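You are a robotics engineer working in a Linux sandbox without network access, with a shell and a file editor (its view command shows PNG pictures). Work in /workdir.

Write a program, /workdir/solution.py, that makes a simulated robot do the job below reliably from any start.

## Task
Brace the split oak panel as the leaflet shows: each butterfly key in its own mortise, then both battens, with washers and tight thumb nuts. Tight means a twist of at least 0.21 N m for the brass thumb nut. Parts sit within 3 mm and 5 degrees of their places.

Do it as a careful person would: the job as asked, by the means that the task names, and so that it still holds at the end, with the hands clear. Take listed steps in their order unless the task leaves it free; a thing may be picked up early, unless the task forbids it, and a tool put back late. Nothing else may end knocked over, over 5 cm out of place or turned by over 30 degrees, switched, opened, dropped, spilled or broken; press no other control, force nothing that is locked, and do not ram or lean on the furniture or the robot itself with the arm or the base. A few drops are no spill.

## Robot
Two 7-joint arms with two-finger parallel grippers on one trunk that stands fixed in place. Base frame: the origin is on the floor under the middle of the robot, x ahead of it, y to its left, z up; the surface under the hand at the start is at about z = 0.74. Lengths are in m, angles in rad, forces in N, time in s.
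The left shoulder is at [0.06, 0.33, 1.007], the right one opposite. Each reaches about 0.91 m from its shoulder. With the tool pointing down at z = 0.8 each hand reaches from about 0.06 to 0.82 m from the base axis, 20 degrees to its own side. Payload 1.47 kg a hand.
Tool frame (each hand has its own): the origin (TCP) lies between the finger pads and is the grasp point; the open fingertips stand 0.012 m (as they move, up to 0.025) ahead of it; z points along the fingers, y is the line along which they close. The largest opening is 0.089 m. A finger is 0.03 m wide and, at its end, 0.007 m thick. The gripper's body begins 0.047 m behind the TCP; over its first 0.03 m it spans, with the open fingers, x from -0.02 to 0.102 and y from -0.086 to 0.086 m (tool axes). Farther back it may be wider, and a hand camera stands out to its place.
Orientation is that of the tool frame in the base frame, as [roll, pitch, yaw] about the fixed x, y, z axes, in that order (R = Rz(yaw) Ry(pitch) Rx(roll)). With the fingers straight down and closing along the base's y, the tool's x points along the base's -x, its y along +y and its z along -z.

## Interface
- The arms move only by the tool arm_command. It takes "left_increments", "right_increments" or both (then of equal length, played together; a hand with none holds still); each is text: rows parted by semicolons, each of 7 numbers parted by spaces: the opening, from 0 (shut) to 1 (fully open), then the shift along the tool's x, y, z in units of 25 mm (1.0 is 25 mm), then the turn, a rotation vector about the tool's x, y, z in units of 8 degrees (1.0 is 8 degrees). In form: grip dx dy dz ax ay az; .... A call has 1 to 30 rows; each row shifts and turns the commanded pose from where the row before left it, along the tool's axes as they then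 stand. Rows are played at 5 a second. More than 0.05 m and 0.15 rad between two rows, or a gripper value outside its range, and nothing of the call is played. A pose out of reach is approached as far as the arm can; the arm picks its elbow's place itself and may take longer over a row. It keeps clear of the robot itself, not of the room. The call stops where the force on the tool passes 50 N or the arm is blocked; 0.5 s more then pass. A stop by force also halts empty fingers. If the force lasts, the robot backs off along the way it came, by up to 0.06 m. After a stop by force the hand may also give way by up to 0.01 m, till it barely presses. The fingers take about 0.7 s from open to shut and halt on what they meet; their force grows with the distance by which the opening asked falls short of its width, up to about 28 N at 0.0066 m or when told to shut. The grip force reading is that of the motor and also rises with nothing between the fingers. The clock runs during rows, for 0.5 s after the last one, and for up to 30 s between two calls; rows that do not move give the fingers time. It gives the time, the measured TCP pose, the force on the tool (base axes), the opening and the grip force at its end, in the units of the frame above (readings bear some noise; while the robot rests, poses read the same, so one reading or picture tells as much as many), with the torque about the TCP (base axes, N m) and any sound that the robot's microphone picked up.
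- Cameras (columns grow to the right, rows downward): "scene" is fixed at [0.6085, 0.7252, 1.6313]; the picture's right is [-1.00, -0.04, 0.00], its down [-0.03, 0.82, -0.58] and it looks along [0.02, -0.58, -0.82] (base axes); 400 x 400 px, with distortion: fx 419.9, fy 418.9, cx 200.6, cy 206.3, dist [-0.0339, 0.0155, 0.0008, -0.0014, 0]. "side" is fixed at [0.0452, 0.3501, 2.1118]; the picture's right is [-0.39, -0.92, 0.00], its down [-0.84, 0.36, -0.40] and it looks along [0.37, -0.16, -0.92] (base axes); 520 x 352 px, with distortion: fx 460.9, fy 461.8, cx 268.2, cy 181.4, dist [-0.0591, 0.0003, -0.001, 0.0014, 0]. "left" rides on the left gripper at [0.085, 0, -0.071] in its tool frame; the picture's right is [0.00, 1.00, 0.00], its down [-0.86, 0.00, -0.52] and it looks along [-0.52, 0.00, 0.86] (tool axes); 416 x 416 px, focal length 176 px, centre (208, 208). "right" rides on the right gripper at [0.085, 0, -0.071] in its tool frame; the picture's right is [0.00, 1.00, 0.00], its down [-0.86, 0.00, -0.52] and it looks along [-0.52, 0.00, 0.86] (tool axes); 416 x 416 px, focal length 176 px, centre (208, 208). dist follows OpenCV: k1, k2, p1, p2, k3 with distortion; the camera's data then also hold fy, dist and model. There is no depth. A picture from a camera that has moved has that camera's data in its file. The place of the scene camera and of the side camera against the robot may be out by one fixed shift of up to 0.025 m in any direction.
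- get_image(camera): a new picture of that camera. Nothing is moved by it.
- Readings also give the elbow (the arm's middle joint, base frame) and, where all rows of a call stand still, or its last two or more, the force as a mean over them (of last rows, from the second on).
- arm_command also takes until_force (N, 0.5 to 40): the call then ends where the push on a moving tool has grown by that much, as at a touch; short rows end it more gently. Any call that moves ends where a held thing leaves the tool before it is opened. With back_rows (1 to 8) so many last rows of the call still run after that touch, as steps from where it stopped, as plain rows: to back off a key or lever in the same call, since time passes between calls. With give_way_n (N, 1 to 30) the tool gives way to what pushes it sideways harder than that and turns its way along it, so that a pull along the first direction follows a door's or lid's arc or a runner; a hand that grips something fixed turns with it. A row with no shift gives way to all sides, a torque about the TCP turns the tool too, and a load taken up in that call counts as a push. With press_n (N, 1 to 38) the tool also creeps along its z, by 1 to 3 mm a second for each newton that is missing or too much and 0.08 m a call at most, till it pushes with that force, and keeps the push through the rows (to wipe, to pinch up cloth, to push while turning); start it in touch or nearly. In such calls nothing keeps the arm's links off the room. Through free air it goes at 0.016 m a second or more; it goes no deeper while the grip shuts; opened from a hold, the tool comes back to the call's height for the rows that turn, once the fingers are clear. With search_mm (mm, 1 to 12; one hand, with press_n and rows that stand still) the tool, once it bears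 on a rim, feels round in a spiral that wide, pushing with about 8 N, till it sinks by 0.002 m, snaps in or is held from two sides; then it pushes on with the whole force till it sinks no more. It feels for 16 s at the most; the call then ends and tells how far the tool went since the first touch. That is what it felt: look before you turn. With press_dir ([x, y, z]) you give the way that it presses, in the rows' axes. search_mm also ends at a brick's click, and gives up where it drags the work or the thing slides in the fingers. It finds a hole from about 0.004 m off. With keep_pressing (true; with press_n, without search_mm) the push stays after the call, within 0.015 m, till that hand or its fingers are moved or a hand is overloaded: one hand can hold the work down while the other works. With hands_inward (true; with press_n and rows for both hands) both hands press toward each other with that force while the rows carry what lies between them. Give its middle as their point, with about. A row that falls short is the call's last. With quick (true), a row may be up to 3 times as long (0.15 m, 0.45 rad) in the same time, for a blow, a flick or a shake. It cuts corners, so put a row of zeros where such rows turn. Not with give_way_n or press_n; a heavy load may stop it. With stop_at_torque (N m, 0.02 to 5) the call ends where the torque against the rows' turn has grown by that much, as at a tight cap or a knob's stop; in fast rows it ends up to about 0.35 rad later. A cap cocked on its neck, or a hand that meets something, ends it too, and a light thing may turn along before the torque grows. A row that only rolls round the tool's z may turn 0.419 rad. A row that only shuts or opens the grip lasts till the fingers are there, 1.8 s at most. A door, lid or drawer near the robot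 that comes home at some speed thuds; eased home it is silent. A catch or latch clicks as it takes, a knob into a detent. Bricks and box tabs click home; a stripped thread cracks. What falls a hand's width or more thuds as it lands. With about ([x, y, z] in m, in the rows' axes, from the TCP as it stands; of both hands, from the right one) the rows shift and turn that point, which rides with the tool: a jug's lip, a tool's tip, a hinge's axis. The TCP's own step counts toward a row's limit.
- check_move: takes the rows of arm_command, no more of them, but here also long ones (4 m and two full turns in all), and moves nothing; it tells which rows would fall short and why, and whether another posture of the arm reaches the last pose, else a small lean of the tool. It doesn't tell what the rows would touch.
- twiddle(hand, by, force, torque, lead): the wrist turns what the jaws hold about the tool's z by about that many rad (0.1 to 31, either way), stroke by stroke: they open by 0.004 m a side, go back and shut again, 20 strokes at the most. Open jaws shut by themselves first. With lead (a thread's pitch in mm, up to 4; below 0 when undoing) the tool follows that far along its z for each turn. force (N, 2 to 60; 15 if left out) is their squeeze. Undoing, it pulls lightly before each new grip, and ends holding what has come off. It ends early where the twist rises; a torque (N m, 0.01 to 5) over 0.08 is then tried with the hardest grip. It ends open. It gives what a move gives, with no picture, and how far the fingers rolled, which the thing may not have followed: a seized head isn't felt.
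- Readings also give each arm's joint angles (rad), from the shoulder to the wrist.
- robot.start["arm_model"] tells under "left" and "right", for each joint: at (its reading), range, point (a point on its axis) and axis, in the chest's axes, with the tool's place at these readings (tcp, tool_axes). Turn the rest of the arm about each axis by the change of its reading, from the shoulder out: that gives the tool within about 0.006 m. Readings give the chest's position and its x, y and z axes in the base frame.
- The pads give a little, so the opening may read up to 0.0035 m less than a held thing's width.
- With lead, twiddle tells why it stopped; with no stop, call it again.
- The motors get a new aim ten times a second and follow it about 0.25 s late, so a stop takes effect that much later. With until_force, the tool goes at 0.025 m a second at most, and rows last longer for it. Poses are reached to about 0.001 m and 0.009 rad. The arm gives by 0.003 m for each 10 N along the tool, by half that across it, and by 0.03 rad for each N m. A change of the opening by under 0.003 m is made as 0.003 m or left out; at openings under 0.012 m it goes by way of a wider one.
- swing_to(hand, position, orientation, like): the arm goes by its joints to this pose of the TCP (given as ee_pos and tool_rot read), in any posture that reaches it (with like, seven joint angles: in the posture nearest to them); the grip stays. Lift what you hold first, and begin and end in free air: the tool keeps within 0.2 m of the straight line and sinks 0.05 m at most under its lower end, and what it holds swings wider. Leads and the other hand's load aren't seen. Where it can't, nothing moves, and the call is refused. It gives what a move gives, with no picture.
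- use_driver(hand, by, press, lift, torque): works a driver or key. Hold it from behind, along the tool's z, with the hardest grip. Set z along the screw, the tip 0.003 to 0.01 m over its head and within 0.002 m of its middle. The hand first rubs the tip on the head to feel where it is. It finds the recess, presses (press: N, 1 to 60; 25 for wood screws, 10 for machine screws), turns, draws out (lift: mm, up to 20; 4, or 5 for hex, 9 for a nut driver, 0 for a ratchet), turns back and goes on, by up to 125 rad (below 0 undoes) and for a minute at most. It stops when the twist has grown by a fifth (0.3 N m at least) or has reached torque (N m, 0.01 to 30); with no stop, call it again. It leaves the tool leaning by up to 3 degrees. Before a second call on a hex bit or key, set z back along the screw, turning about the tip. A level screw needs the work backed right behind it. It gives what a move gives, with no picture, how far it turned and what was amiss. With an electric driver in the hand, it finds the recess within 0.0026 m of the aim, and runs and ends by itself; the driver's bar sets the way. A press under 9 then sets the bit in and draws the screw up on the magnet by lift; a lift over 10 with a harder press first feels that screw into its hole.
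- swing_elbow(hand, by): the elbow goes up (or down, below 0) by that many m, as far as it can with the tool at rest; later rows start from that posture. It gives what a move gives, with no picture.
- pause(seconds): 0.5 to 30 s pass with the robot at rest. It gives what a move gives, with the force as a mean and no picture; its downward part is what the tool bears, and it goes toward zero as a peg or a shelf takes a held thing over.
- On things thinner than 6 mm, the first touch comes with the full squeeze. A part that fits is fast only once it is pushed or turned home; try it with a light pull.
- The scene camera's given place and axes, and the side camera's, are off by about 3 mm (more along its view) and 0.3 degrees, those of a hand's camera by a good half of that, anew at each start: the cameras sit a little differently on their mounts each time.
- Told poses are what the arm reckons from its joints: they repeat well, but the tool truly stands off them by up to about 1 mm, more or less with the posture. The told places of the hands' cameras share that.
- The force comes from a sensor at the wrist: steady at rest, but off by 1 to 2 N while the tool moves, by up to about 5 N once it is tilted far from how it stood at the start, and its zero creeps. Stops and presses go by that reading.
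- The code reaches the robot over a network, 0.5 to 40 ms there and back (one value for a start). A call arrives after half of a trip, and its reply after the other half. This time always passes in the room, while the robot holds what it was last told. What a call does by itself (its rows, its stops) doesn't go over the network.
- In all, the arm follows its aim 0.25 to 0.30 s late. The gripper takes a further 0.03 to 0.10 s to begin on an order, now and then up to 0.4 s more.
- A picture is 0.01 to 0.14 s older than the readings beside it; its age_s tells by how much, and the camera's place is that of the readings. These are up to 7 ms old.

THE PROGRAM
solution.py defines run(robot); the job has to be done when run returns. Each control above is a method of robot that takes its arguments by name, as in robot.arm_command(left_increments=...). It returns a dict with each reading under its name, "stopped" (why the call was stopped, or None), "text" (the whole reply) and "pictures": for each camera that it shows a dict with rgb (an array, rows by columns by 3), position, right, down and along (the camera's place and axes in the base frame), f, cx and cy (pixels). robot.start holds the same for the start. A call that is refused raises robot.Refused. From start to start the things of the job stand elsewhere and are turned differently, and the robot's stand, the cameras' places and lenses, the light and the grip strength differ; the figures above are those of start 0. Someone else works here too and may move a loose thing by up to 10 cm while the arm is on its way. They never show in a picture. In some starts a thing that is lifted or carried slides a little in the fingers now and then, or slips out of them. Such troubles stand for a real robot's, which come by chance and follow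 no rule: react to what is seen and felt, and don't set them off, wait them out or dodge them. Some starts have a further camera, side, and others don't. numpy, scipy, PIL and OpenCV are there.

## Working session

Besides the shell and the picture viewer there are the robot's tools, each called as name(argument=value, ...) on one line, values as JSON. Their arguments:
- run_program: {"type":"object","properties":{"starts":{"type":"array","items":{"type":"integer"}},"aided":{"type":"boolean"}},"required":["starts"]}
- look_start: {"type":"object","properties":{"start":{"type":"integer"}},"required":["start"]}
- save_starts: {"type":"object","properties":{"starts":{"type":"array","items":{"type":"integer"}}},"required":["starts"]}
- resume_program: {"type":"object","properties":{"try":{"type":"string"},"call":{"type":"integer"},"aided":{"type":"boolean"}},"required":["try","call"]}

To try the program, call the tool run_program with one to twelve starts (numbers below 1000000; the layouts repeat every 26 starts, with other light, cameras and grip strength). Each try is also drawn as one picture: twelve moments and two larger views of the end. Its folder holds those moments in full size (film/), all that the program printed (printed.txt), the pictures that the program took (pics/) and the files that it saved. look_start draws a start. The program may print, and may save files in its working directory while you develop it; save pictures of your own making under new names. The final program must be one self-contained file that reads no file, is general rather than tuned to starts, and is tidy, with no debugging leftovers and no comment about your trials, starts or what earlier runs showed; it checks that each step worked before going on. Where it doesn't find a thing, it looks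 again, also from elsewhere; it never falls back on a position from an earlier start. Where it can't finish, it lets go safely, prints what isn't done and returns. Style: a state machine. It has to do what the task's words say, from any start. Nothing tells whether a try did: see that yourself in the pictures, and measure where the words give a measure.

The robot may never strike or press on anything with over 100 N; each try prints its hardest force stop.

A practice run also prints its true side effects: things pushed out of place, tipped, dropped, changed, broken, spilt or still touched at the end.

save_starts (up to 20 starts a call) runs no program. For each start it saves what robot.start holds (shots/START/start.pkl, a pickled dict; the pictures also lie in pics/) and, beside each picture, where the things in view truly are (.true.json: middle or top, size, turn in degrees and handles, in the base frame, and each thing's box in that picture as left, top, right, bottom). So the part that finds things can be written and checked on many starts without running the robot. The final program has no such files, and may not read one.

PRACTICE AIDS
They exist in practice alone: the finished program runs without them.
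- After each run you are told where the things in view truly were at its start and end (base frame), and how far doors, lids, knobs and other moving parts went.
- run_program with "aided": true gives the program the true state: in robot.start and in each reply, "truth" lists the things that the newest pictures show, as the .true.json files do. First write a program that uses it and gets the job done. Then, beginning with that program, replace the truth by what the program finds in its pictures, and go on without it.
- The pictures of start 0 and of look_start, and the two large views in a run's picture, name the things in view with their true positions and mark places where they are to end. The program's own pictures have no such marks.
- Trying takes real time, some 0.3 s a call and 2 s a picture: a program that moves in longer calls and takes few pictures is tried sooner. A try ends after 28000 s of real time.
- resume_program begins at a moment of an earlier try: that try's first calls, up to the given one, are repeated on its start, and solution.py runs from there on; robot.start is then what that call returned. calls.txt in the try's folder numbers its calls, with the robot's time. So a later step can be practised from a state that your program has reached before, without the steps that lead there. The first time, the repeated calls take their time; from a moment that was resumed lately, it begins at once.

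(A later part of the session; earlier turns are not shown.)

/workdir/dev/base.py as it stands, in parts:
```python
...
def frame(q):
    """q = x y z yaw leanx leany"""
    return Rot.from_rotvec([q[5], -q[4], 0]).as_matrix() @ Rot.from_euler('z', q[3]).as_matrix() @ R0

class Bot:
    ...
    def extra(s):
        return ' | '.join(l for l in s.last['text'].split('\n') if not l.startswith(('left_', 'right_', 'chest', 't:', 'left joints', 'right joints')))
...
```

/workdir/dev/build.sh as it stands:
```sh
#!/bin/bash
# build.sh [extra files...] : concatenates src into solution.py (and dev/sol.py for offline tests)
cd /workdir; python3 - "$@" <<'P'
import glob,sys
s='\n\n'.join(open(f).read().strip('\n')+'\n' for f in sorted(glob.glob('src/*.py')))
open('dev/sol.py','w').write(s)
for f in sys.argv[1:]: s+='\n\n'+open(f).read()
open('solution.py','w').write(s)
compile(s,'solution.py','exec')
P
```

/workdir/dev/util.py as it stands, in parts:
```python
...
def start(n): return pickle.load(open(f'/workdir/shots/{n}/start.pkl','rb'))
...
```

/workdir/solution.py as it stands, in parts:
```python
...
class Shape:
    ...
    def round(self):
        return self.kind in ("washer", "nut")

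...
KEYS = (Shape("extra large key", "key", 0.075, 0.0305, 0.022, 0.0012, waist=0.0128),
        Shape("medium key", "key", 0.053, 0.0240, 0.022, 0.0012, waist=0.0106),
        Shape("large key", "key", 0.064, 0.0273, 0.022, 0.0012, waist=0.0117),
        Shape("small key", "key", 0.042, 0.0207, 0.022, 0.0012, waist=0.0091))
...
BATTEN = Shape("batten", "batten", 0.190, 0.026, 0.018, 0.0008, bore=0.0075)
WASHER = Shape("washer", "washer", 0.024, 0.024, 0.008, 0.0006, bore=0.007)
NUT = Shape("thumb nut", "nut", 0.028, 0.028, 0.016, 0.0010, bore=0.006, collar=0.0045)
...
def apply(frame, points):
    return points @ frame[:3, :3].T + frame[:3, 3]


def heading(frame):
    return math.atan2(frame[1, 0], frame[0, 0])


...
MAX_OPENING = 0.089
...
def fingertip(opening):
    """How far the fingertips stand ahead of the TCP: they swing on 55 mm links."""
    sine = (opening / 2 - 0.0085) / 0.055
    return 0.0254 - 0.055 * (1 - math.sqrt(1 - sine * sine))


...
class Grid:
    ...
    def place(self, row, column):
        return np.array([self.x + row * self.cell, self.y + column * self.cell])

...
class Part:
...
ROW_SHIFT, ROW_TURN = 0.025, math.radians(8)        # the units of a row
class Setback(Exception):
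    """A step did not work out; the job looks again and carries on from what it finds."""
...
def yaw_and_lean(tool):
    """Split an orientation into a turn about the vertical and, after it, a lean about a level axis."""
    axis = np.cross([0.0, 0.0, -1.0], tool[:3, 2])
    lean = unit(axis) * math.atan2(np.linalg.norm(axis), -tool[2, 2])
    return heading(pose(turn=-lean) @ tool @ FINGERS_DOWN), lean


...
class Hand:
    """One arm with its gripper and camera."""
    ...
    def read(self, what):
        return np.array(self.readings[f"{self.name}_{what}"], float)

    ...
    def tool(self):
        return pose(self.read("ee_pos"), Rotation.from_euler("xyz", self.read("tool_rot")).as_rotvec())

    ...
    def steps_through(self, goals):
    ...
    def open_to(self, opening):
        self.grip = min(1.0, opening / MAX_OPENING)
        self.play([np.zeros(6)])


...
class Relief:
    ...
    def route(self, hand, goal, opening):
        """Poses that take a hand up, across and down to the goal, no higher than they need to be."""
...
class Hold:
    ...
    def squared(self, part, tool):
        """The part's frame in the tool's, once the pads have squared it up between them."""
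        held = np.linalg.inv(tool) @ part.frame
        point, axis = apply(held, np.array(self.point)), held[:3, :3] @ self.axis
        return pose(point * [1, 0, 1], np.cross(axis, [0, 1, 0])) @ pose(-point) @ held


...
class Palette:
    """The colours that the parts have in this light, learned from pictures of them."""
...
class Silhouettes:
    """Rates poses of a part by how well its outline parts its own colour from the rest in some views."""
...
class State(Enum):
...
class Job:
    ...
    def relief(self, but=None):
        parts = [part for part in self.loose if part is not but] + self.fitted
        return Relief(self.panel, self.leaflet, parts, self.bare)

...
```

```bash
cd /workdir; cat > dev/log.py <<'P'
import pickle as _pickle, sys as _sys, re as _re, time as _time
np.set_printoptions(precision=1,suppress=True,linewidth=200)
_count=[0]; _L=open('log.txt','w'); _T=[0.0]; _N=[0]; _JOB=[None]; _SEEN={}
def _log(*a): _L.write('%6.1f #%d '%(_T[0],_N[0])+' '.join(str(x) for x in a)+'\n'); _L.flush()
_print=print
def print(*a): _print('%.0f'%_T[0],*[str(x)[:130] for x in a]); _log('PRINT',*a)
def _six(A,B):
    d=np.linalg.inv(A)@B; return np.r_[d[:3,3],Rotation.from_matrix(d[:3,:3]).as_rotvec()]*1000
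def _state():
    f=_sys._getframe(1)
    while f and f.f_code.co_name.upper() not in State.__members__: f=f.f_back
    return f.f_code.co_name if f else 'x'
_look=Hand.look
def _logged_look(self):
    v=_look(self)
    tag=_state()+('D' if _sys._getframe(1).f_code.co_name=='look_from' else '')
    J=_JOB[0]
    _pickle.dump(dict(png=cv2.imencode('.png',v.rgb.astype(np.uint8))[1],f=v.focal,cx=208.,cy=208.,tool=v.tool,opening=v.opening,mount=v.mount,cast=v.cast,hand=self.name,t=self.readings['t'],truth=self.readings.get('truth'),
        panel=J and J.panel,leaflet=J and J.leaflet,held=self.held and (self.held.shape.name,self.held.frame),place=J and J.place and J.place.name,done=J and [p.name for p in J.places if p.done],part=J and J.part and (J.part.shape.name,J.part.frame)),open('v_%03d_%s_%s.pkl'%(_count[0],self.name[0],tag),'wb'))
    _log('  look',_count[0],tag); v.number=_count[0]; _count[0]+=1
    return v
Hand.look=_logged_look
_call=Hand.call
def _logged_call(self,control,**k):
    j0=self.read('joint angles'); p0=self.tool; t0=self.readings['t']
    r=_call(self,control,**k); _N[0]+=1; _T[0]=self.readings['t']
    if control.startswith('swing'): _log('    SWING',self.name[0],control,np.round(j0,2).tolist(),'->',np.round(self.read('joint angles'),2).tolist(),'tool moved',_six(p0,self.tool)[:3],r['stopped'],'%.1fs'%(_T[0]-t0)); return r
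    if control!='get_image':
        opt={a:b for a,b in k.items() if 'increments' not in a and a not in('press_dir','hand')}
        short=_re.findall(r'fell short[^\n]*|[^\n]*(?:first touch|sound|rolled|search)[^\n]*',r['text'])
        if opt or r['stopped'] or short or _sys._getframe(2).f_code.co_name=='open_to':
            _log('   ',self.name[0],control[:7],opt,'pos',self.tool[:3,3]*1000,'w %.1f'%(self.opening*1000),'F',self.read('ft_force'),'Tz %.3f'%self.read('wrist_torque')[2],'yaw %.3f'%yaw_and_lean(self.tool)[0],'j7 %.2f'%self.turn,'STOP '+r['stopped'][:70] if r['stopped'] else '',[s[:160] for s in short] or '')
    return r
Hand.call=_logged_call
_fit_pose=fit_pose
def fit_pose(views,edges,frame,*a,**k):
    r=_fit_pose(views,edges,frame,*a,**k); n=_sys._getframe(1).f_code.co_name
    if n!='search': _log('  fit',n,_six(frame,r.frame),'match %.2f seen %.2f'%(r.match,r.seen))
    return r
def _parts(tr): return [(t['name'].split()[-1][:3]+t['name'][0],*[round(c*1000) for c in t['centre']],t['yaw'],t.get('tilt')) for t in tr or [] if any(k in t['name'] for k in('key','batten','washer','thumb'))]
def _near(J,kind,at):
    return sorted([p for p in _parts(J.hand.readings.get('truth')) if p[0][:3]==kind[:3]],key=lambda p:np.linalg.norm(p[1:3]-np.array(at[:2])*1000))[:1]
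def _pd(p): return '%s %s tilt %.0f yaw %.0f sc %.2f'%(p.shape.name,apply(p.frame,p.shape.middle)*1000,np.degrees(p.tilt),np.degrees(heading(p.frame)),p.score)
_search=Silhouettes.search
def _logged_search(self,spot,relief):
    p=_search(self,spot,relief); _log('  found',_pd(p),'truth',_near(_JOB[0],p.shape.kind,p.position)); return p
Silhouettes.search=_logged_search
_shows=Job.shows
def _logged_shows(self,views,part):
    r=_shows(self,views,part); _log('  shows %.2f'%r,part.shape.name,apply(part.frame,part.shape.middle)*1000,'truth',_near(self,part.shape.kind,part.position)); return r
Job.shows=_logged_shows
def _dump(J,name):
    P=lambda p: p and (p.shape.name,p.frame,p.inspected)
    _pickle.dump(dict(state=name,panel=J.panel,leaflet=J.leaflet,bare=cv2.imencode('.png',(J.bare*255).astype(np.uint8))[1],loose=[P(p) for p in J.loose],strangers=[P(p) for p in J.strangers],done=[p.done for p in J.places],hand=J.hand and J.hand.name,
        palette=J.palette and {k:v.astype(np.uint16) for k,v in J.palette.counts.items()},last_seen=J.last_seen,leads=J.leads,failed=J.failed_grips,fit_tries=J.fit_tries,
        hands={n:(h.mount,P(h.held),h.held_width,h.grip,h.cast) for n,h in J.hands.items()},part=P(J.part),place=J.place and J.place.name,readings={k:v for k,v in J.hands['left'].readings.items() if k.startswith(('left_','right_'))}),__import__('gzip').open('s_%04d_%s.pkl.gz'%(_N[0],name),'wb',1))
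def _gd(g,part):
    yaw,lean=yaw_and_lean(g.tool); l=lean@g.tool[:3,:3]; h=g.hold.squared(part,g.tool); p=apply(h,np.array(g.hold.point))
    ax=(part.frame[:3,:3]@g.hold.axis)@g.tool[:3,:3]
    return f'{g.hand[0]} w{g.hold.width*1000:.0f} t{l[1]:.2f} r{l[0]:.2f} skew{np.arccos(min(ax[1],1)):.2f} u{p[0]*1000:.0f} d{(fingertip(g.hold.width)-p[2])*1000:.1f} o{(g.opening-g.hold.width)*1000:.0f} c{g.cost:.2f} {g.place.name if g.place else "STAGE"}'
def _wrap(name):
    f=getattr(Job,name)
    def g(self,*a,**k):
        _JOB[0]=self; c0=_time.process_time()
        if name in('recover','thread','choose','set_down'): _dump(self,name)
        _log(name.upper(),self.hand and self.hand.name,self.place.name if name in('fit','tighten','check') else '')
        try: r=f(self,*a,**k)
        finally:
            if name=='pick' and self.grip: _log('  grip',_pd(self.part),_gd(self.grip,self.part))
        if name=='survey': _log('  loose',[(p.shape.name[:7],*np.round(p.position,3).tolist(),round(float(p.score),2)) for p in self.loose],'strangers',[(p.shape.name[:7],*np.round(p.position,3).tolist(),round(float(p.score),2)) for p in self.strangers])
        if name=='calibrate': _log('  panel',self.panel[:3,3]*1000)
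        if name=='search': _log('  leads',np.array(self.leads)*1000 if not self.leads else [(l*1000).round().tolist() for l in self.leads])
        if _time.process_time()-c0>8: _log('  CPU %.0f'%(_time.process_time()-c0))
        return r
    setattr(Job,name,g)
for _s in State:
    if _s is not State.DONE: _wrap(_s.name.lower())
_sighting=Job.sighting
def _logged_sighting(self,view,part):
    r=_sighting(self,view,part); _log('  sight',part.shape.name,r and ('%.2f'%r.score,(r.position-part.position)*1000)); return r
Job.sighting=_logged_sighting
_settle=Hand.settle
def _logged_settle(self,goal,**k):
    _settle(self,goal,**k); _log('  settled',(self.tool[:3,3]-goal[:3,3])*1000,_six(goal,self.tool)[3:],'goal',goal[:3,3]*1000)
Hand.settle=_logged_settle
_plan_landing=Job.plan_landing
def _logged_landing(self,lean):
    r=_plan_landing(self,lean); _log('  landing lean',np.round(lean,2).tolist(),r is not None and _pd(Part(self.hand.held.shape,r))); return r
Job.plan_landing=_logged_landing
P
cat > dev/resume.py <<'P'
#!/usr/bin/env python3
# resume.py RUN CALL [STATE] [extra.py]: builds solution.py that takes up the job from a state dump
import sys,glob,base64,subprocess,zlib,gzip
run,call=sys.argv[1],int(sys.argv[2])
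f=sorted(glob.glob(f'/workdir/runs/{run}/s_{call:04d}_*.pkl.gz'))[-1]
state=sys.argv[3] if len(sys.argv)>3 else ''
blob=base64.b64encode(zlib.compress(gzip.open(f,'rb').read(),9)).decode()
open('/workdir/dev/_resume.py','w').write(f'''
import base64 as _b64, zlib as _zl
def restored(robot):
    D=_pickle.loads(_zl.decompress(_b64.b64decode("{blob}")))
    shapes={{s.name:s for s in (*KEYS,BATTEN,WASHER,NUT)}}
    P=lambda p: p and Part(shapes[p[0]],p[1],0.9,p[2])
    for k,v in D['readings'].items(): robot.start.setdefault(k,v)
    J=Job(robot); _JOB[0]=J; _N[0]={call}
    J.panel,J.leaflet,J.bare=D['panel'],D['leaflet'],cv2.imdecode(D['bare'],0).astype(np.float32)/255
    J.loose=[P(p) for p in D['loose']]; J.strangers=[P(p) for p in D['strangers']]
    J.palette=Palette(); J.palette.counts={{k:v.astype(np.float32) for k,v in D['palette'].items()}}
    J.last_seen,J.leads,J.failed_grips,J.fit_tries=D['last_seen'],D['leads'],D['failed'],D['fit_tries']
    for p,d in zip(J.places,D['done']): p.done=d
    for n,(m,h,w,g,c) in D['hands'].items(): H=J.hands[n]; H.mount,H.held,H.held_width,H.grip,H.cast=m,P(h),w,g,c
    J.hand=J.hands[D['hand']]; J.part=P(D['part']); J.place=next((p for p in J.places if p.name==D['place']),None)
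    return J,State[("{state}" or D['state']).upper()]
def run(robot):
    J,s=restored(robot); J.run(s)
''')
subprocess.run(['/workdir/dev/build.sh','dev/log.py','dev/_resume.py',*sys.argv[4:]],check=True)
print(f)
P
cat > dev/x_inject.py <<'P'
# dev only: lets go of parts on the way now and then, to exercise the recovery
import random as _random
_RNG=[None]; _CHANCE=0.35; _LEFT=[5]
_travel=Job.travel
def _dropping_travel(J,goal,opening=None):
    h=J.hand
    if _RNG[0] is None: _RNG[0]=_random.Random(int(abs(sum(J.robot.start['left_ee_pos']))*1e4)+_SEED)
    rng=_RNG[0]
    if not(h.held and _LEFT[0]>0 and _state() in('fit','set_down') and rng.random()<_CHANCE*(0.3 if J.part.inspected else 1)*(1.5 if h.held.shape is NUT else 1)): return _travel(J,goal,opening)
    _LEFT[0]-=1
    steps=h.steps_through(J.relief().route(h,goal,h.opening))
    k=max(1,round(len(steps)*(rng.uniform(0.55,0.97) if rng.random()<0.7 else rng.uniform(0.1,0.6))))
    k=min(k,len(steps)-1); w=(h.held_width+0.004)/MAX_OPENING
    rows=[[0 if i<k else w,*np.divide(s[:3],ROW_SHIFT),*np.divide(s[3:],ROW_TURN)] for i,s in enumerate(steps[:k+3])]
    for f in range(0,len(rows),30):
        h.call('arm_command',**{h.name+'_increments':';'.join(' '.join('%.5f'%v for v in r) for r in rows[f:f+30])})
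    h.open_to(0.0)
    raise Setback('INJECTED drop of '+h.held.shape.name)
Job.travel=_dropping_travel
_SEED=0
P
dev/build.sh dev/log.py dev/x_inject.py
```

```text
(no output)
```

run_program(starts=[1,2,4,9], aided=true)

```text
start 1: the program ran to its end; ended at 1512 s after 923 calls; force stops 0; side effects: none; picture: runs/017_start1/film.png
truly, at the start (base frame, m): small butterfly key middle [0.384, -0.067, 0.751], turned 62.0 degrees; large butterfly key middle [0.427, 0.324, 0.751], turned -101.0 degrees; medium butterfly key middle [0.597, 0.37, 0.751], turned -133.0 degrees; extra large butterfly key middle [0.719, -0.054, 0.751], turned 84.0 degrees; pale batten middle [0.589, 0.298, 0.749], turned -81.0 degrees; pale batten middle [0.581, -0.167, 0.749], turned 107.0 degrees; thick white washer middle [0.72, 0.071, 0.744], turned -73.0 degrees; thick white washer middle [0.705, 0.391, 0.744], turned 178.0 degrees; thick white washer middle [0.71, 0.028, 0.744], turned -4.0 degrees; thick white washer middle [0.704, -0.241, 0.744], turned 100.0 degrees; brass thumb nut middle [0.419, 0.43, 0.748], turned -98.0 degrees; brass thumb nut middle [0.726, 0.318, 0.748], turned 92.0 degrees; brass thumb nut middle [0.777, -0.193, 0.748], turned 111.0 degrees; brass thumb nut middle [0.399, -0.201, 0.748], turned 109.0 degrees; gilt capital middle [0.444, -0.338, 0.748], turned -90.0 degrees; gilt capital middle [0.504, -0.338, 0.748], turned -90.0 degrees
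truly, at the end (base frame, m): small butterfly key middle [0.565, 0.213, 0.772], turned 90.0 degrees; large butterfly key middle [0.565, 0.103, 0.772], turned 90.0 degrees; medium butterfly key middle [0.565, 0.045, 0.772], turned 90.0 degrees; extra large butterfly key middle [0.565, -0.062, 0.772], turned 90.0 degrees; pale batten middle [0.565, 0.16, 0.779], turned -90.0 degrees; pale batten middle [0.566, -0.01, 0.779], turned 90.0 degrees; thick white washer middle [0.633, 0.16, 0.792], turned -12.0 degrees; thick white washer middle [0.633, -0.009, 0.792], turned 148.0 degrees; thick white washer middle [0.497, -0.01, 0.792], turned 41.0 degrees; thick white washer middle [0.497, 0.161, 0.792], turned 69.0 degrees; brass thumb nut middle [0.497, -0.01, 0.804], turned -156.0 degrees; brass thumb nut middle [0.497, 0.16, 0.804], turned 25.0 degrees; brass thumb nut middle [0.633, 0.16, 0.804], turned 104.0 degrees; brass thumb nut middle [0.633, -0.01, 0.804], turned -81.0 degrees; red column middle [0.414, -0.46, 0.79], turned -90.0 degrees; blue column middle [0.469, -0.46, 0.79], turned -90.0 degrees
97 pick: the fingers closed to 0 mm, which is not the small key
251 set_down: INJECTED drop of extra large key
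322 fit: INJECTED drop of batten
722 fit: INJECTED drop of thumb nut
834 fit: the thumb nut slipped from the left hand
887 fit: INJECTED drop of thumb nut
1082 fit: INJECTED drop of thumb nut
1348 pick: the left hand did not get where it was sent (out of reach)

start 2: the program ran to its end; ended at 1400 s after 824 calls; force stops 0; side effects: none; picture: runs/017_start2/film.png
truly, at the start (base frame, m): small butterfly key middle [0.644, -0.117, 0.751], turned -114.0 degrees; large butterfly key middle [0.603, 0.437, 0.751], turned 97.0 degrees; medium butterfly key middle [0.375, 0.35, 0.751], turned 51.0 degrees; extra large butterfly key middle [0.513, -0.173, 0.751], turned -109.0 degrees; pale batten middle [0.566, 0.37, 0.749], turned -87.0 degrees; pale batten middle [0.714, 0.149, 0.749], turned 15.0 degrees; thick white washer middle [0.404, 0.081, 0.744], turned 173.0 degrees; thick white washer middle [0.424, 0.463, 0.744], turned -80.0 degrees; thick white washer middle [0.741, -0.181, 0.744], turned -46.0 degrees; thick white washer middle [0.702, -0.1, 0.744], turned -36.0 degrees; brass thumb nut middle [0.701, 0.334, 0.748], turned -85.0 degrees; brass thumb nut middle [0.789, 0.373, 0.748], turned 8.0 degrees; brass thumb nut middle [0.716, -0.022, 0.748], turned 28.0 degrees; brass thumb nut middle [0.502, -0.11, 0.748], turned -70.0 degrees; split oak panel middle [0.564, 0.125, 0.776], turned -90.0 degrees; gilt capital middle [0.384, -0.288, 0.748], turned -90.0 degrees
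truly, at the end (base frame, m): small butterfly key middle [0.564, 0.263, 0.772], turned 90.0 degrees; large butterfly key middle [0.564, 0.153, 0.772], turned -90.0 degrees; medium butterfly key middle [0.564, 0.095, 0.772], turned 90.0 degrees; extra large butterfly key middle [0.565, -0.012, 0.772], turned -90.0 degrees; pale batten middle [0.564, 0.21, 0.779], turned -90.0 degrees; pale batten middle [0.565, 0.04, 0.779], turned 90.0 degrees; thick white washer middle [0.496, 0.041, 0.792], turned -174.0 degrees; thick white washer middle [0.497, 0.21, 0.792], turned -109.0 degrees; thick white washer middle [0.691, -0.032, 0.744], turned -152.0 degrees; thick white washer middle [0.633, 0.04, 0.792], turned 22.0 degrees; brass thumb nut middle [0.701, 0.334, 0.748], turned -85.0 degrees; brass thumb nut middle [0.789, 0.373, 0.748], turned 8.0 degrees; brass thumb nut middle [0.716, -0.022, 0.748], turned 28.0 degrees; brass thumb nut middle [0.502, -0.11, 0.748], turned -70.0 degrees; gilt gable middle [0.349, -0.55, 0.767], turned -90.0 degrees; red column middle [0.414, -0.41, 0.79], turned -90.0 degrees
176 fit: INJECTED drop of medium key
246 inspect: the left hand did not get where it was sent (out of reach)
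302 fit: INJECTED drop of medium key
357 fit: INJECTED drop of medium key
492 set_down: INJECTED drop of small key
752 fit: INJECTED drop of washer
817 choose: there is no room to grip the washer
845 choose: there is no room to grip the washer
876 choose: there is no room to grip the washer
906 choose: there is no room to grip the washer
936 choose: there is no room to grip the washer
968 choose: there is no room to grip the washer
998 choose: there is no room to grip the washer
1027 choose: there is no room to grip the washer
1057 choose: there is no room to grip the washer
1087 choose: there is no room to grip the washer
1117 choose: there is no room to grip the washer
1147 choose: there is no room to grip the washer
1176 choose: there is no room to grip the washer
1206 choose: there is no room to grip the washer
1235 choose: there is no room to grip the washer
1266 choose: there is no room to grip the washer
1296 choose: there is no room to grip the washer
1327 choose: there is no room to grip the washer
1357 choose: there is no room to grip the washer
1387 choose: there is no room to grip the washer
1387 not done: the washer on the far stud of the second batten
1387 not done: the thumb nut on the far stud of the first batten
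1387 not done: the thumb nut on the near stud of the first batten
1387 not done: the thumb nut on the far stud of the second batten
1387 not done: the thumb nut on the near stud of the second batten

start 4: the program ran to its end; ended at 1571 s after 941 calls; force stops 0; side effects: none; picture: runs/017_start4/film.png
truly, at the start (base frame, m): small butterfly key middle [0.439, -0.216, 0.751], turned 113.0 degrees; large butterfly key middle [0.372, 0.076, 0.751], turned -24.0 degrees; medium butterfly key middle [0.61, 0.321, 0.751], turned 170.0 degrees; extra large butterfly key middle [0.79, -0.265, 0.751], turned -61.0 degrees; pale batten middle [0.537, 0.259, 0.749], turned -91.0 degrees; pale batten middle [0.603, -0.278, 0.749], turned -46.0 degrees; thick white washer middle [0.44, 0.306, 0.744], turned -25.0 degrees; thick white washer middle [0.716, 0.237, 0.744], turned -48.0 degrees; thick white washer middle [0.709, -0.017, 0.744], turned -49.0 degrees; thick white washer middle [0.732, -0.149, 0.744], turned 20.0 degrees; brass thumb nut middle [0.867, 0.281, 0.748], turned 121.0 degrees; brass thumb nut middle [0.72, 0.151, 0.748], turned 58.0 degrees; brass thumb nut middle [0.715, 0.065, 0.748], turned 12.0 degrees; brass thumb nut middle [0.71, -0.282, 0.748], turned 93.0 degrees; split oak panel middle [0.564, 0.025, 0.776], turned -90.0 degrees; gilt capital middle [0.384, -0.388, 0.748], turned -90.0 degrees
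truly, at the end (base frame, m): small butterfly key middle [0.564, 0.163, 0.772], turned 90.0 degrees; large butterfly key middle [0.563, 0.053, 0.772], turned -90.0 degrees; medium butterfly key middle [0.564, -0.005, 0.772], turned 90.0 degrees; extra large butterfly key middle [0.564, -0.113, 0.772], turned -90.0 degrees; pale batten middle [0.563, 0.11, 0.779], turned -90.0 degrees; pale batten middle [0.564, -0.06, 0.779], turned -90.0 degrees; thick white washer middle [0.495, -0.061, 0.792], turned -40.0 degrees; thick white washer middle [0.632, 0.11, 0.792], turned -108.0 degrees; thick white washer middle [0.632, -0.06, 0.792], turned 175.0 degrees; thick white washer middle [0.496, 0.11, 0.792], turned 147.0 degrees; brass thumb nut middle [0.631, -0.06, 0.804], turned 161.0 degrees; brass thumb nut middle [0.495, -0.06, 0.804], turned 65.0 degrees; brass thumb nut middle [0.631, 0.11, 0.804], turned 98.0 degrees; brass thumb nut middle [0.495, 0.11, 0.804], turned 118.0 degrees; red column middle [0.414, -0.51, 0.79], turned -90.0 degrees; blue column middle [0.469, -0.51, 0.79], turned -90.0 degrees
105 fit: INJECTED drop of small key
182 fit: INJECTED drop of large key
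251 fit: INJECTED drop of medium key
361 fit: the extra large key slipped from the left hand
514 pick: the fingers closed to 0 mm, which is not the washer
877 fit: INJECTED drop of thumb nut
1228 set_down: INJECTED drop of thumb nut
1243 inspect: the left hand did not get where it was sent (out of reach)

start 9: the program ran to its end; ended at 1686 s after 994 calls; force stops 0; side effects: none; picture: runs/017_start9/film.png
truly, at the start (base frame, m): small butterfly key middle [0.402, 0.132, 0.751], turned 142.0 degrees; large butterfly key middle [0.551, 0.465, 0.751], turned -95.0 degrees; medium butterfly key middle [0.881, 0.413, 0.751], turned 32.0 degrees; extra large butterfly key middle [0.359, -0.122, 0.751], turned 16.0 degrees; pale batten middle [0.341, 0.313, 0.749], turned -67.0 degrees; pale batten middle [0.588, -0.086, 0.749], turned -86.0 degrees; thick white washer middle [0.704, 0.171, 0.744], turned 158.0 degrees; thick white washer middle [0.718, 0.377, 0.744], turned -109.0 degrees; thick white washer middle [0.578, -0.163, 0.744], turned -117.0 degrees; thick white washer middle [0.706, 0.109, 0.744], turned -91.0 degrees; brass thumb nut middle [0.609, 0.354, 0.748], turned 60.0 degrees; brass thumb nut middle [0.479, 0.477, 0.748], turned -83.0 degrees; brass thumb nut middle [0.718, 0.233, 0.748], turned 25.0 degrees; brass thumb nut middle [0.39, -0.001, 0.748], turned -94.0 degrees; split oak panel middle [0.564, 0.125, 0.776], turned -90.0 degrees; gilt capital middle [0.384, -0.288, 0.748], turned -90.0 degrees
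truly, at the end (base frame, m): small butterfly key middle [0.563, 0.264, 0.772], turned 90.0 degrees; large butterfly key middle [0.564, 0.153, 0.772], turned 90.0 degrees; medium butterfly key middle [0.564, 0.095, 0.772], turned -90.0 degrees; extra large butterfly key middle [0.564, -0.012, 0.772], turned 90.0 degrees; pale batten middle [0.564, 0.21, 0.779], turned 90.0 degrees; pale batten middle [0.565, 0.041, 0.779], turned -90.0 degrees; thick white washer middle [0.632, 0.211, 0.792], turned -82.0 degrees; thick white washer middle [0.496, 0.21, 0.792], turned -122.0 degrees; thick white washer middle [0.496, 0.041, 0.792], turned -87.0 degrees; thick white washer middle [0.633, 0.04, 0.792], turned -30.0 degrees; brass thumb nut middle [0.632, 0.04, 0.804], turned 8.0 degrees; brass thumb nut middle [0.632, 0.21, 0.804], turned 95.0 degrees; brass thumb nut middle [0.496, 0.04, 0.804], turned 152.0 degrees; gilt gable middle [0.349, -0.55, 0.767], turned -90.0 degrees; red column middle [0.414, -0.41, 0.79], turned -90.0 degrees; blue column middle [0.469, -0.41, 0.79], turned -90.0 degrees
95 fit: INJECTED drop of extra large key
271 fit: INJECTED drop of large key
326 choose: there is no room to grip the medium key
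361 pick: the left hand did not get where it was sent (out of reach)
404 fit: INJECTED drop of medium key
480 fit: INJECTED drop of batten
712 fit: INJECTED drop of washer
820 fit: the thumb nut slipped from the left hand
874 set_down: the thumb nut slipped from the left hand
```

```bash
cd /workdir; cat > dev/lg <<'P'
#!/bin/bash
# lg RUN [FROM TO]: compact log
f=$(ls -d /workdir/runs/$1* | head -1)/log.txt
if [ -z "$2" ]; then grep -E "PRINT|  grip |  found|landing|CPU|leads" $f | cut -c1-190
else awk -v a=$2 -v b=$3 '$1>=a && $1<=b' $f | grep -v "  look " | cut -c1-${4:-210}; fi
P
chmod +x dev/lg; dev/lg 017_start9 | tr -s ' '
```

```text
 90.1 #54 grip extra large key [ 359.2 -121.5 751. ] tilt 0 yaw 108 sc 0.84 r w75 t0.00 r0.00 skew0.00 u0 d2.0 o14 c0.05 extra large key
 94.6 #56 PRINT fit: INJECTED drop of extra large key
 101.7 #62 leads [[477.0, -75.0], [714.0, 33.0], [342.0, 72.0]]
 101.7 #62 leads [[477.0, -75.0], [714.0, 33.0], [342.0, 72.0]]
 119.0 #72 found large key [489.3 -72.1 758.7] tilt 45 yaw -165 sc 0.42 truth [('keye', 484, -74, 758, 103.0, 45)]
 119.0 #72 found small key [467.8 -80.5 759.3] tilt 47 yaw 23 sc 0.24 truth [('keye', 484, -74, 758, 103.0, 45)]
 119.0 #72 found small key [501.5 -71.2 762. ] tilt 47 yaw 8 sc 0.21 truth [('keye', 484, -74, 758, 103.0, 45)]
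 119.0 #72 found extra large key [484.2 -73.8 758.2] tilt 44 yaw 14 sc 0.68 truth [('keye', 484, -74, 758, 103.0, 45)]
 119.0 #72 found medium key [473.3 -77.6 758.6] tilt 45 yaw 19 sc 0.31 truth [('keye', 484, -74, 758, 103.0, 45)]
 136.3 #77 grip extra large key [484.2 -73.8 758.2] tilt 44 yaw 14 sc 0.68 r w75 t-0.00 r-0.01 skew0.25 u0 d2.0 o14 c1.69 STAGE
 136.3 #77 landing lean [0.0, 0.76, 0.0] extra large key [320. 80. 751.] tilt 0 yaw -30 sc 0.00
 144.3 #81 leads [[320.0, 80.0]]
 174.3 #95 found large key [322.9 79.4 751. ] tilt 0 yaw -25 sc 0.31 truth [('keye', 319, 81, 751, 68.0, 0)]
 174.3 #95 found small key [320.6 81.2 751. ] tilt 0 yaw 159 sc 0.18 truth [('keye', 319, 81, 751, 68.0, 0)]
 174.3 #95 found small key [320.6 81.2 751. ] tilt 0 yaw 159 sc 0.18 truth [('keye', 319, 81, 751, 68.0, 0)]
 174.3 #95 found extra large key [318.5 81.5 751. ] tilt 0 yaw -23 sc 0.57 truth [('keye', 319, 81, 751, 68.0, 0)]
 174.3 #95 found medium key [329. 78.3 751. ] tilt 0 yaw -16 sc 0.17 truth [('keye', 319, 81, 751, 68.0, 0)]
 174.3 #95 found medium key [309.5 86.4 751. ] tilt 0 yaw 151 sc 0.18 truth [('keye', 319, 81, 751, 68.0, 0)]
 197.0 #104 grip extra large key [318.5 81.5 751. ] tilt 0 yaw -23 sc 0.57 r w75 t0.00 r-0.00 skew0.00 u0 d2.0 o14 c0.04 extra large key
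 235.1 #135 grip small key [401.7 131. 751. ] tilt 0 yaw 51 sc 0.87 l w42 t0.00 r0.00 skew0.00 u0 d2.0 o18 c0.07 small key
 263.9 #158 grip large key [550.7 465. 751. ] tilt 0 yaw 174 sc 0.78 l w64 t0.00 r0.00 skew0.00 u0 d2.0 o18 c0.08 large key
 270.6 #160 PRINT fit: INJECTED drop of large key
 277.8 #166 leads [[567.0, 233.0], [714.0, 44.0], [642.0, 344.0]]
 277.8 #166 leads [[567.0, 233.0], [714.0, 44.0], [642.0, 344.0]]
 295.3 #176 found large key [552.3 226.6 780.9] tilt 0 yaw 25 sc 0.41 truth [('keyl', 553, 227, 781, 116.0, 0)]
 295.3 #176 found large key [552.3 226.6 780.9] tilt 0 yaw -155 sc 0.41 truth [('keyl', 553, 227, 781, 116.0, 0)]
 295.3 #176 found medium key [548.4 224.6 780.9] tilt 0 yaw 27 sc 0.28 truth [('keyl', 553, 227, 781, 116.0, 0)]
 295.3 #176 found medium key [548.5 224.5 780.9] tilt 0 yaw -153 sc 0.28 truth [('keyl', 553, 227, 781, 116.0, 0)]
 312.3 #183 grip large key [552.3 226.6 780.9] tilt 0 yaw -155 sc 0.41 l w64 t-0.07 r-0.00 skew0.00 u0 d0.9 o11 c0.48 large key
 326.2 #196 PRINT choose: there is no room to grip the medium key
 334.8 #203 leads [[885.0, 407.0], [900.0, 662.0], [816.0, 662.0]]
 334.8 #203 leads [[885.0, 407.0], [900.0, 662.0], [816.0, 662.0]]
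 355.6 #216 found medium key [880.3 413.2 751. ] tilt 0 yaw -59 sc 0.59 truth [('keym', 881, 413, 751, 32.0, 0)]
 361.0 #218 grip medium key [880.3 413.2 751. ] tilt 0 yaw -59 sc 0.59 l w53 t0.60 r-0.00 skew0.25 u-7 d9.7 o15 c3.01 STAGE
 361.0 #218 PRINT pick: the left hand did not get where it was sent (out of reach)
 376.2 #225 grip medium key [880.3 413.2 751. ] tilt 0 yaw -59 sc 0.59 l w53 t1.00 r-0.00 skew0.25 u-7 d10.5 o10 c3.88 STAGE
 376.2 #225 landing lean [-0.0, 1.0, 0.0] medium key [660. 440. 751.1] tilt 0 yaw -90 sc 0.00
 399.2 #240 grip medium key [659.6 440.5 751. ] tilt 0 yaw 105 sc 0.00 l w53 t0.00 r0.00 skew0.00 u0 d2.0 o18 c0.04 medium key
 403.7 #242 PRINT fit: INJECTED drop of medium key
 412.2 #249 leads [[612.0, 244.0], [714.0, 43.0], [642.0, 343.0]]
 412.2 #249 leads [[612.0, 244.0], [714.0, 43.0], [642.0, 343.0]]
 432.4 #261 found medium key [602.9 237.3 780.9] tilt 0 yaw -138 sc 0.43 truth [('keym', 603, 237, 781, -47.0, 0)]
 445.9 #267 grip medium key [602.9 237.3 780.9] tilt 0 yaw -138 sc 0.43 l w53 t0.00 r-0.00 skew0.00 u0 d2.0 o18 c0.05 medium key
 475.6 #294 grip batten [341.7 312. 749. ] tilt 0 yaw 23 sc 0.91 l w26 t0.00 r0.00 skew0.00 u0 d6.0 o18 c0.07 second batten
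 479.9 #296 PRINT fit: INJECTED drop of batten
 486.6 #302 leads [[517.0, 248.0], [466.0, -40.0], [661.0, -40.0]]
 486.6 #302 leads [[517.0, 248.0], [466.0, -40.0], [661.0, -40.0]]
 503.9 #312 found batten [545.4 235.5 783. ] tilt 90 yaw 180 sc 0.41 truth [('batp', 546, 236, 783, 98.0, 90)]
 503.9 #312 found batten [545.4 235.5 783. ] tilt 90 yaw 180 sc 0.41 truth [('batp', 546, 236, 783, 98.0, 90)]
 516.7 #317 grip batten [545.4 235.5 783. ] tilt 90 yaw 180 sc 0.41 l w18 t-0.07 r-0.00 skew0.00 u-0 d8.0 o18 c3.20 STAGE
 516.7 #317 landing lean [-0.8, -0.0, 0.0] batten [320. 500. 761.9] tilt 44 yaw -147 sc 0.00
 526.0 #321 leads [[320.0, 500.0]]
 545.0 #332 found batten [318.5 503.5 749. ] tilt 0 yaw 32 sc 0.53 truth []
 545.0 #332 found batten [318.5 503.5 749. ] tilt 0 yaw 32 sc 0.53 truth []
 557.5 #338 grip batten [318.5 503.5 749. ] tilt 0 yaw 32 sc 0.53 l w26 t0.00 r0.00 skew0.00 u0 d6.0 o18 c0.02 second batten
 597.5 #367 grip batten [587.7 -88. 749. ] tilt 0 yaw 6 sc 0.80 r w26 t0.00 r0.00 skew0.00 u-0 d6.0 o18 c0.24 first batten
 627.4 #392 grip washer [ 577.7 -163. 744. ] tilt 0 yaw 0 sc 0.94 r w24 t0.00 r0.00 skew0.00 u0 d4.3 o18 c0.05 washer on the near stud of the first batten
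 669.9 #423 grip washer [717.7 377. 744. ] tilt 0 yaw 0 sc 0.95 l w24 t0.00 r0.00 skew0.00 u0 d4.3 o18 c0.05 washer on the near stud of the second batten
 706.8 #450 grip washer [705.7 108. 744. ] tilt 0 yaw 0 sc 0.93 l w24 t0.00 r0.00 skew0.00 u-0 d4.3 o18 c0.41 washer on the far stud of the first batten
 712.0 #452 PRINT fit: INJECTED drop of washer
 719.0 #458 leads [[700.0, 85.0], [778.0, -116.0], [451.0, 163.0]]
 719.0 #458 leads [[700.0, 85.0], [778.0, -116.0], [451.0, 163.0]]
 738.6 #470 found washer [699.2 85.3 744. ] tilt 0 yaw -136 sc 0.54 truth [('wast', 700, 85, 744, -165.0, 0)]
 754.9 #477 grip washer [699.2 85.3 744. ] tilt 0 yaw -136 sc 0.54 l w24 t0.07 r0.00 skew0.00 u0 d3.2 o18 c0.72 washer on the far stud of the first batten
 786.7 #503 grip washer [703.7 171. 744. ] tilt 0 yaw 0 sc 0.92 l w24 t0.14 r0.00 skew0.00 u0 d2.2 o18 c0.49 washer on the far stud of the second batten
 818.7 #529 grip thumb nut [388.7 -1. 748. ] tilt 0 yaw 0 sc 0.91 l w28 t0.00 r0.00 skew0.00 u0 d6.5 o18 c0.01 thumb nut on the near stud of the first batten
 820.2 #530 PRINT fit: the thumb nut slipped from the left hand
 826.8 #536 leads [[307.0, -89.0], [571.0, 142.0], [559.0, -41.0]]
 826.8 #536 leads [[307.0, -89.0], [571.0, 142.0], [559.0, -41.0]]
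 851.8 #549 found thumb nut [305.3 -90.8 748. ] tilt 180 yaw -136 sc 0.63 truth [('nutb', 305, -91, 748, -74.0, 180)]
 871.3 #558 grip thumb nut [305.3 -90.8 748. ] tilt 180 yaw -136 sc 0.63 l w28 t-0.45 r-0.00 skew0.00 u13 d4.4 o18 c5.16 STAGE
 871.3 #558 landing lean [0.0, 1.0, 0.0] thumb nut [320. -40. 767.] tilt 97 yaw -148 sc 0.00
 874.5 #559 PRINT set_down: the thumb nut slipped from the left hand
 888.9 #568 leads [[307.0, -93.0], [454.0, -51.0]]
 888.9 #568 leads [[307.0, -93.0], [454.0, -51.0]]
 906.2 #578 found thumb nut [307.7 -91.6 748. ] tilt 180 yaw 68 sc 0.63 truth [('nutb', 308, -92, 748, -88.0, 180)]
 926.4 #587 grip thumb nut [307.7 -91.6 748. ] tilt 180 yaw 68 sc 0.63 l w28 t-0.45 r0.00 skew0.00 u12 d4.4 o18 c5.17 STAGE
 926.4 #587 landing lean [0.0, 1.0, 0.0] thumb nut [320. -40. 766.3] tilt 97 yaw 34 sc 0.00
 935.4 #591 leads [[320.0, -40.0]]
 965.6 #604 found thumb nut [305.8 -23.8 751.8] tilt 19 yaw -116 sc 0.42 truth [('nutb', 306, -23, 748, 164.0, 0)]
 979.1 #610 grip thumb nut [305.8 -23.8 751.8] tilt 19 yaw -116 sc 0.42 r w28 t0.00 r0.00 skew0.00 u0 d8.0 o18 c1.01 STAGE
 979.1 #610 landing lean [-0.0, 0.33, 0.0] thumb nut [320. -20. 751.2] tilt 0 yaw -150 sc 0.00
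 988.7 #614 leads [[320.0, -19.0]]
1006.4 #624 found thumb nut [324.6 -17. 748. ] tilt 0 yaw -141 sc 0.66 truth [('nutb', 325, -17, 748, 134.0, 0)]
1025.3 #631 grip thumb nut [324.6 -17. 748. ] tilt 0 yaw -141 sc 0.66 l w28 t0.00 r-0.00 skew0.00 u0 d6.5 o18 c0.01 thumb nut on the near stud of the first batten
1165.1 #714 grip thumb nut [608.7 354. 748. ] tilt 0 yaw 0 sc 0.88 l w28 t0.00 r0.00 skew0.00 u0 d6.5 o18 c0.03 thumb nut on the far stud of the first batten
1320.3 #803 grip thumb nut [478.7 476. 748. ] tilt 0 yaw 0 sc 0.91 l w28 t0.00 r0.00 skew0.00 u0 d6.5 o18 c0.03 thumb nut on the near stud of the second batten
1479.3 #886 grip thumb nut [717.7 233. 748. ] tilt 0 yaw 0 sc 0.90 l w28 t0.00 r0.00 skew0.00 u-0 d6.5 o18 c0.19 thumb nut on the far stud of the second batten
```

View /workdir/runs/017_start9/film.png

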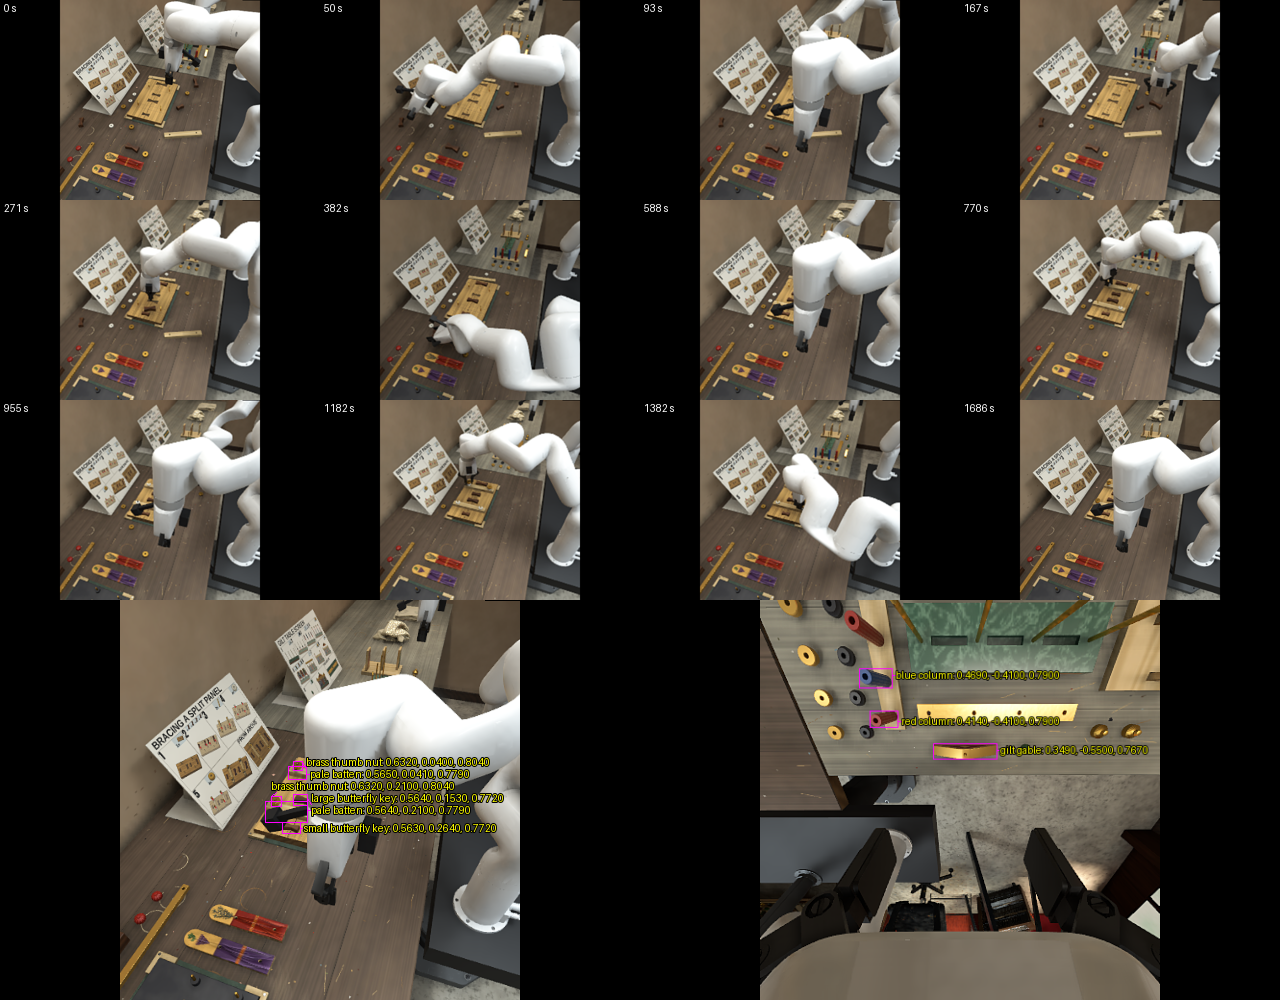

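```bash
cd /workdir; cp -r src bak/src_017; ls; ls src dev runs; wc -l src/*.py
```

```text
bak
dev
pics
runs
shots
solution.py
src
start0
v
dev:
_resume.py
ba.py
base.py
build.sh
drops.py
e1.py
e2.py
e3.py
e4.py
e5.py
e6.py
lg
log.py
resume.py
sol.py
t_chamfer.py
t_col.py
t_detect.py
t_hold.py
t_hold2.py
t_hold3.py
t_hover.py
t_hunt.py
t_joints.py
t_panel.py
t_plan.py
t_slide.py
t_stuck.py
t_wide.py
t_x.py
t_z.py
util.py
x_drop.py
x_inject.py
x_nut.py

runs:
003_start0
004_start0
005_start0
006_start0
007_start0
008_start0
009_start0
009_start1
009_start2
009_start3
009_start4
009_start5
009_start6
009_start7
009_start8
010_start10
010_start11
010_start12
010_start13
010_start14
010_start15
010_start16
010_start9
011_start17
011_start18
011_start19
011_start20
011_start21
011_start22
011_start23
011_start24
011_start25
012_start1
013_start0
013_start2
014_start2
015_start10
015_start11
015_start12
015_start13
015_start14
015_start3
015_start4
015_start5
015_start6
015_start7
015_start8
015_start9
016_start10
016_start11
016_start12
016_start13
016_start15
016_start3
016_start4
016_start5
016_start6
016_start7
016_start8
016_start9
017_start1
017_start2
017_start4
017_start9

src:
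a_head.py
b_view.py
c_panel.py
d_parts.py
e_hands.py
f_plan.py
f_search.py
g_job.py
  201 src/a_head.py
  208 src/b_view.py
  108 src/c_panel.py
  141 src/d_parts.py
  211 src/e_hands.py
  320 src/f_plan.py
  187 src/f_search.py
  514 src/g_job.py
 1890 total
```

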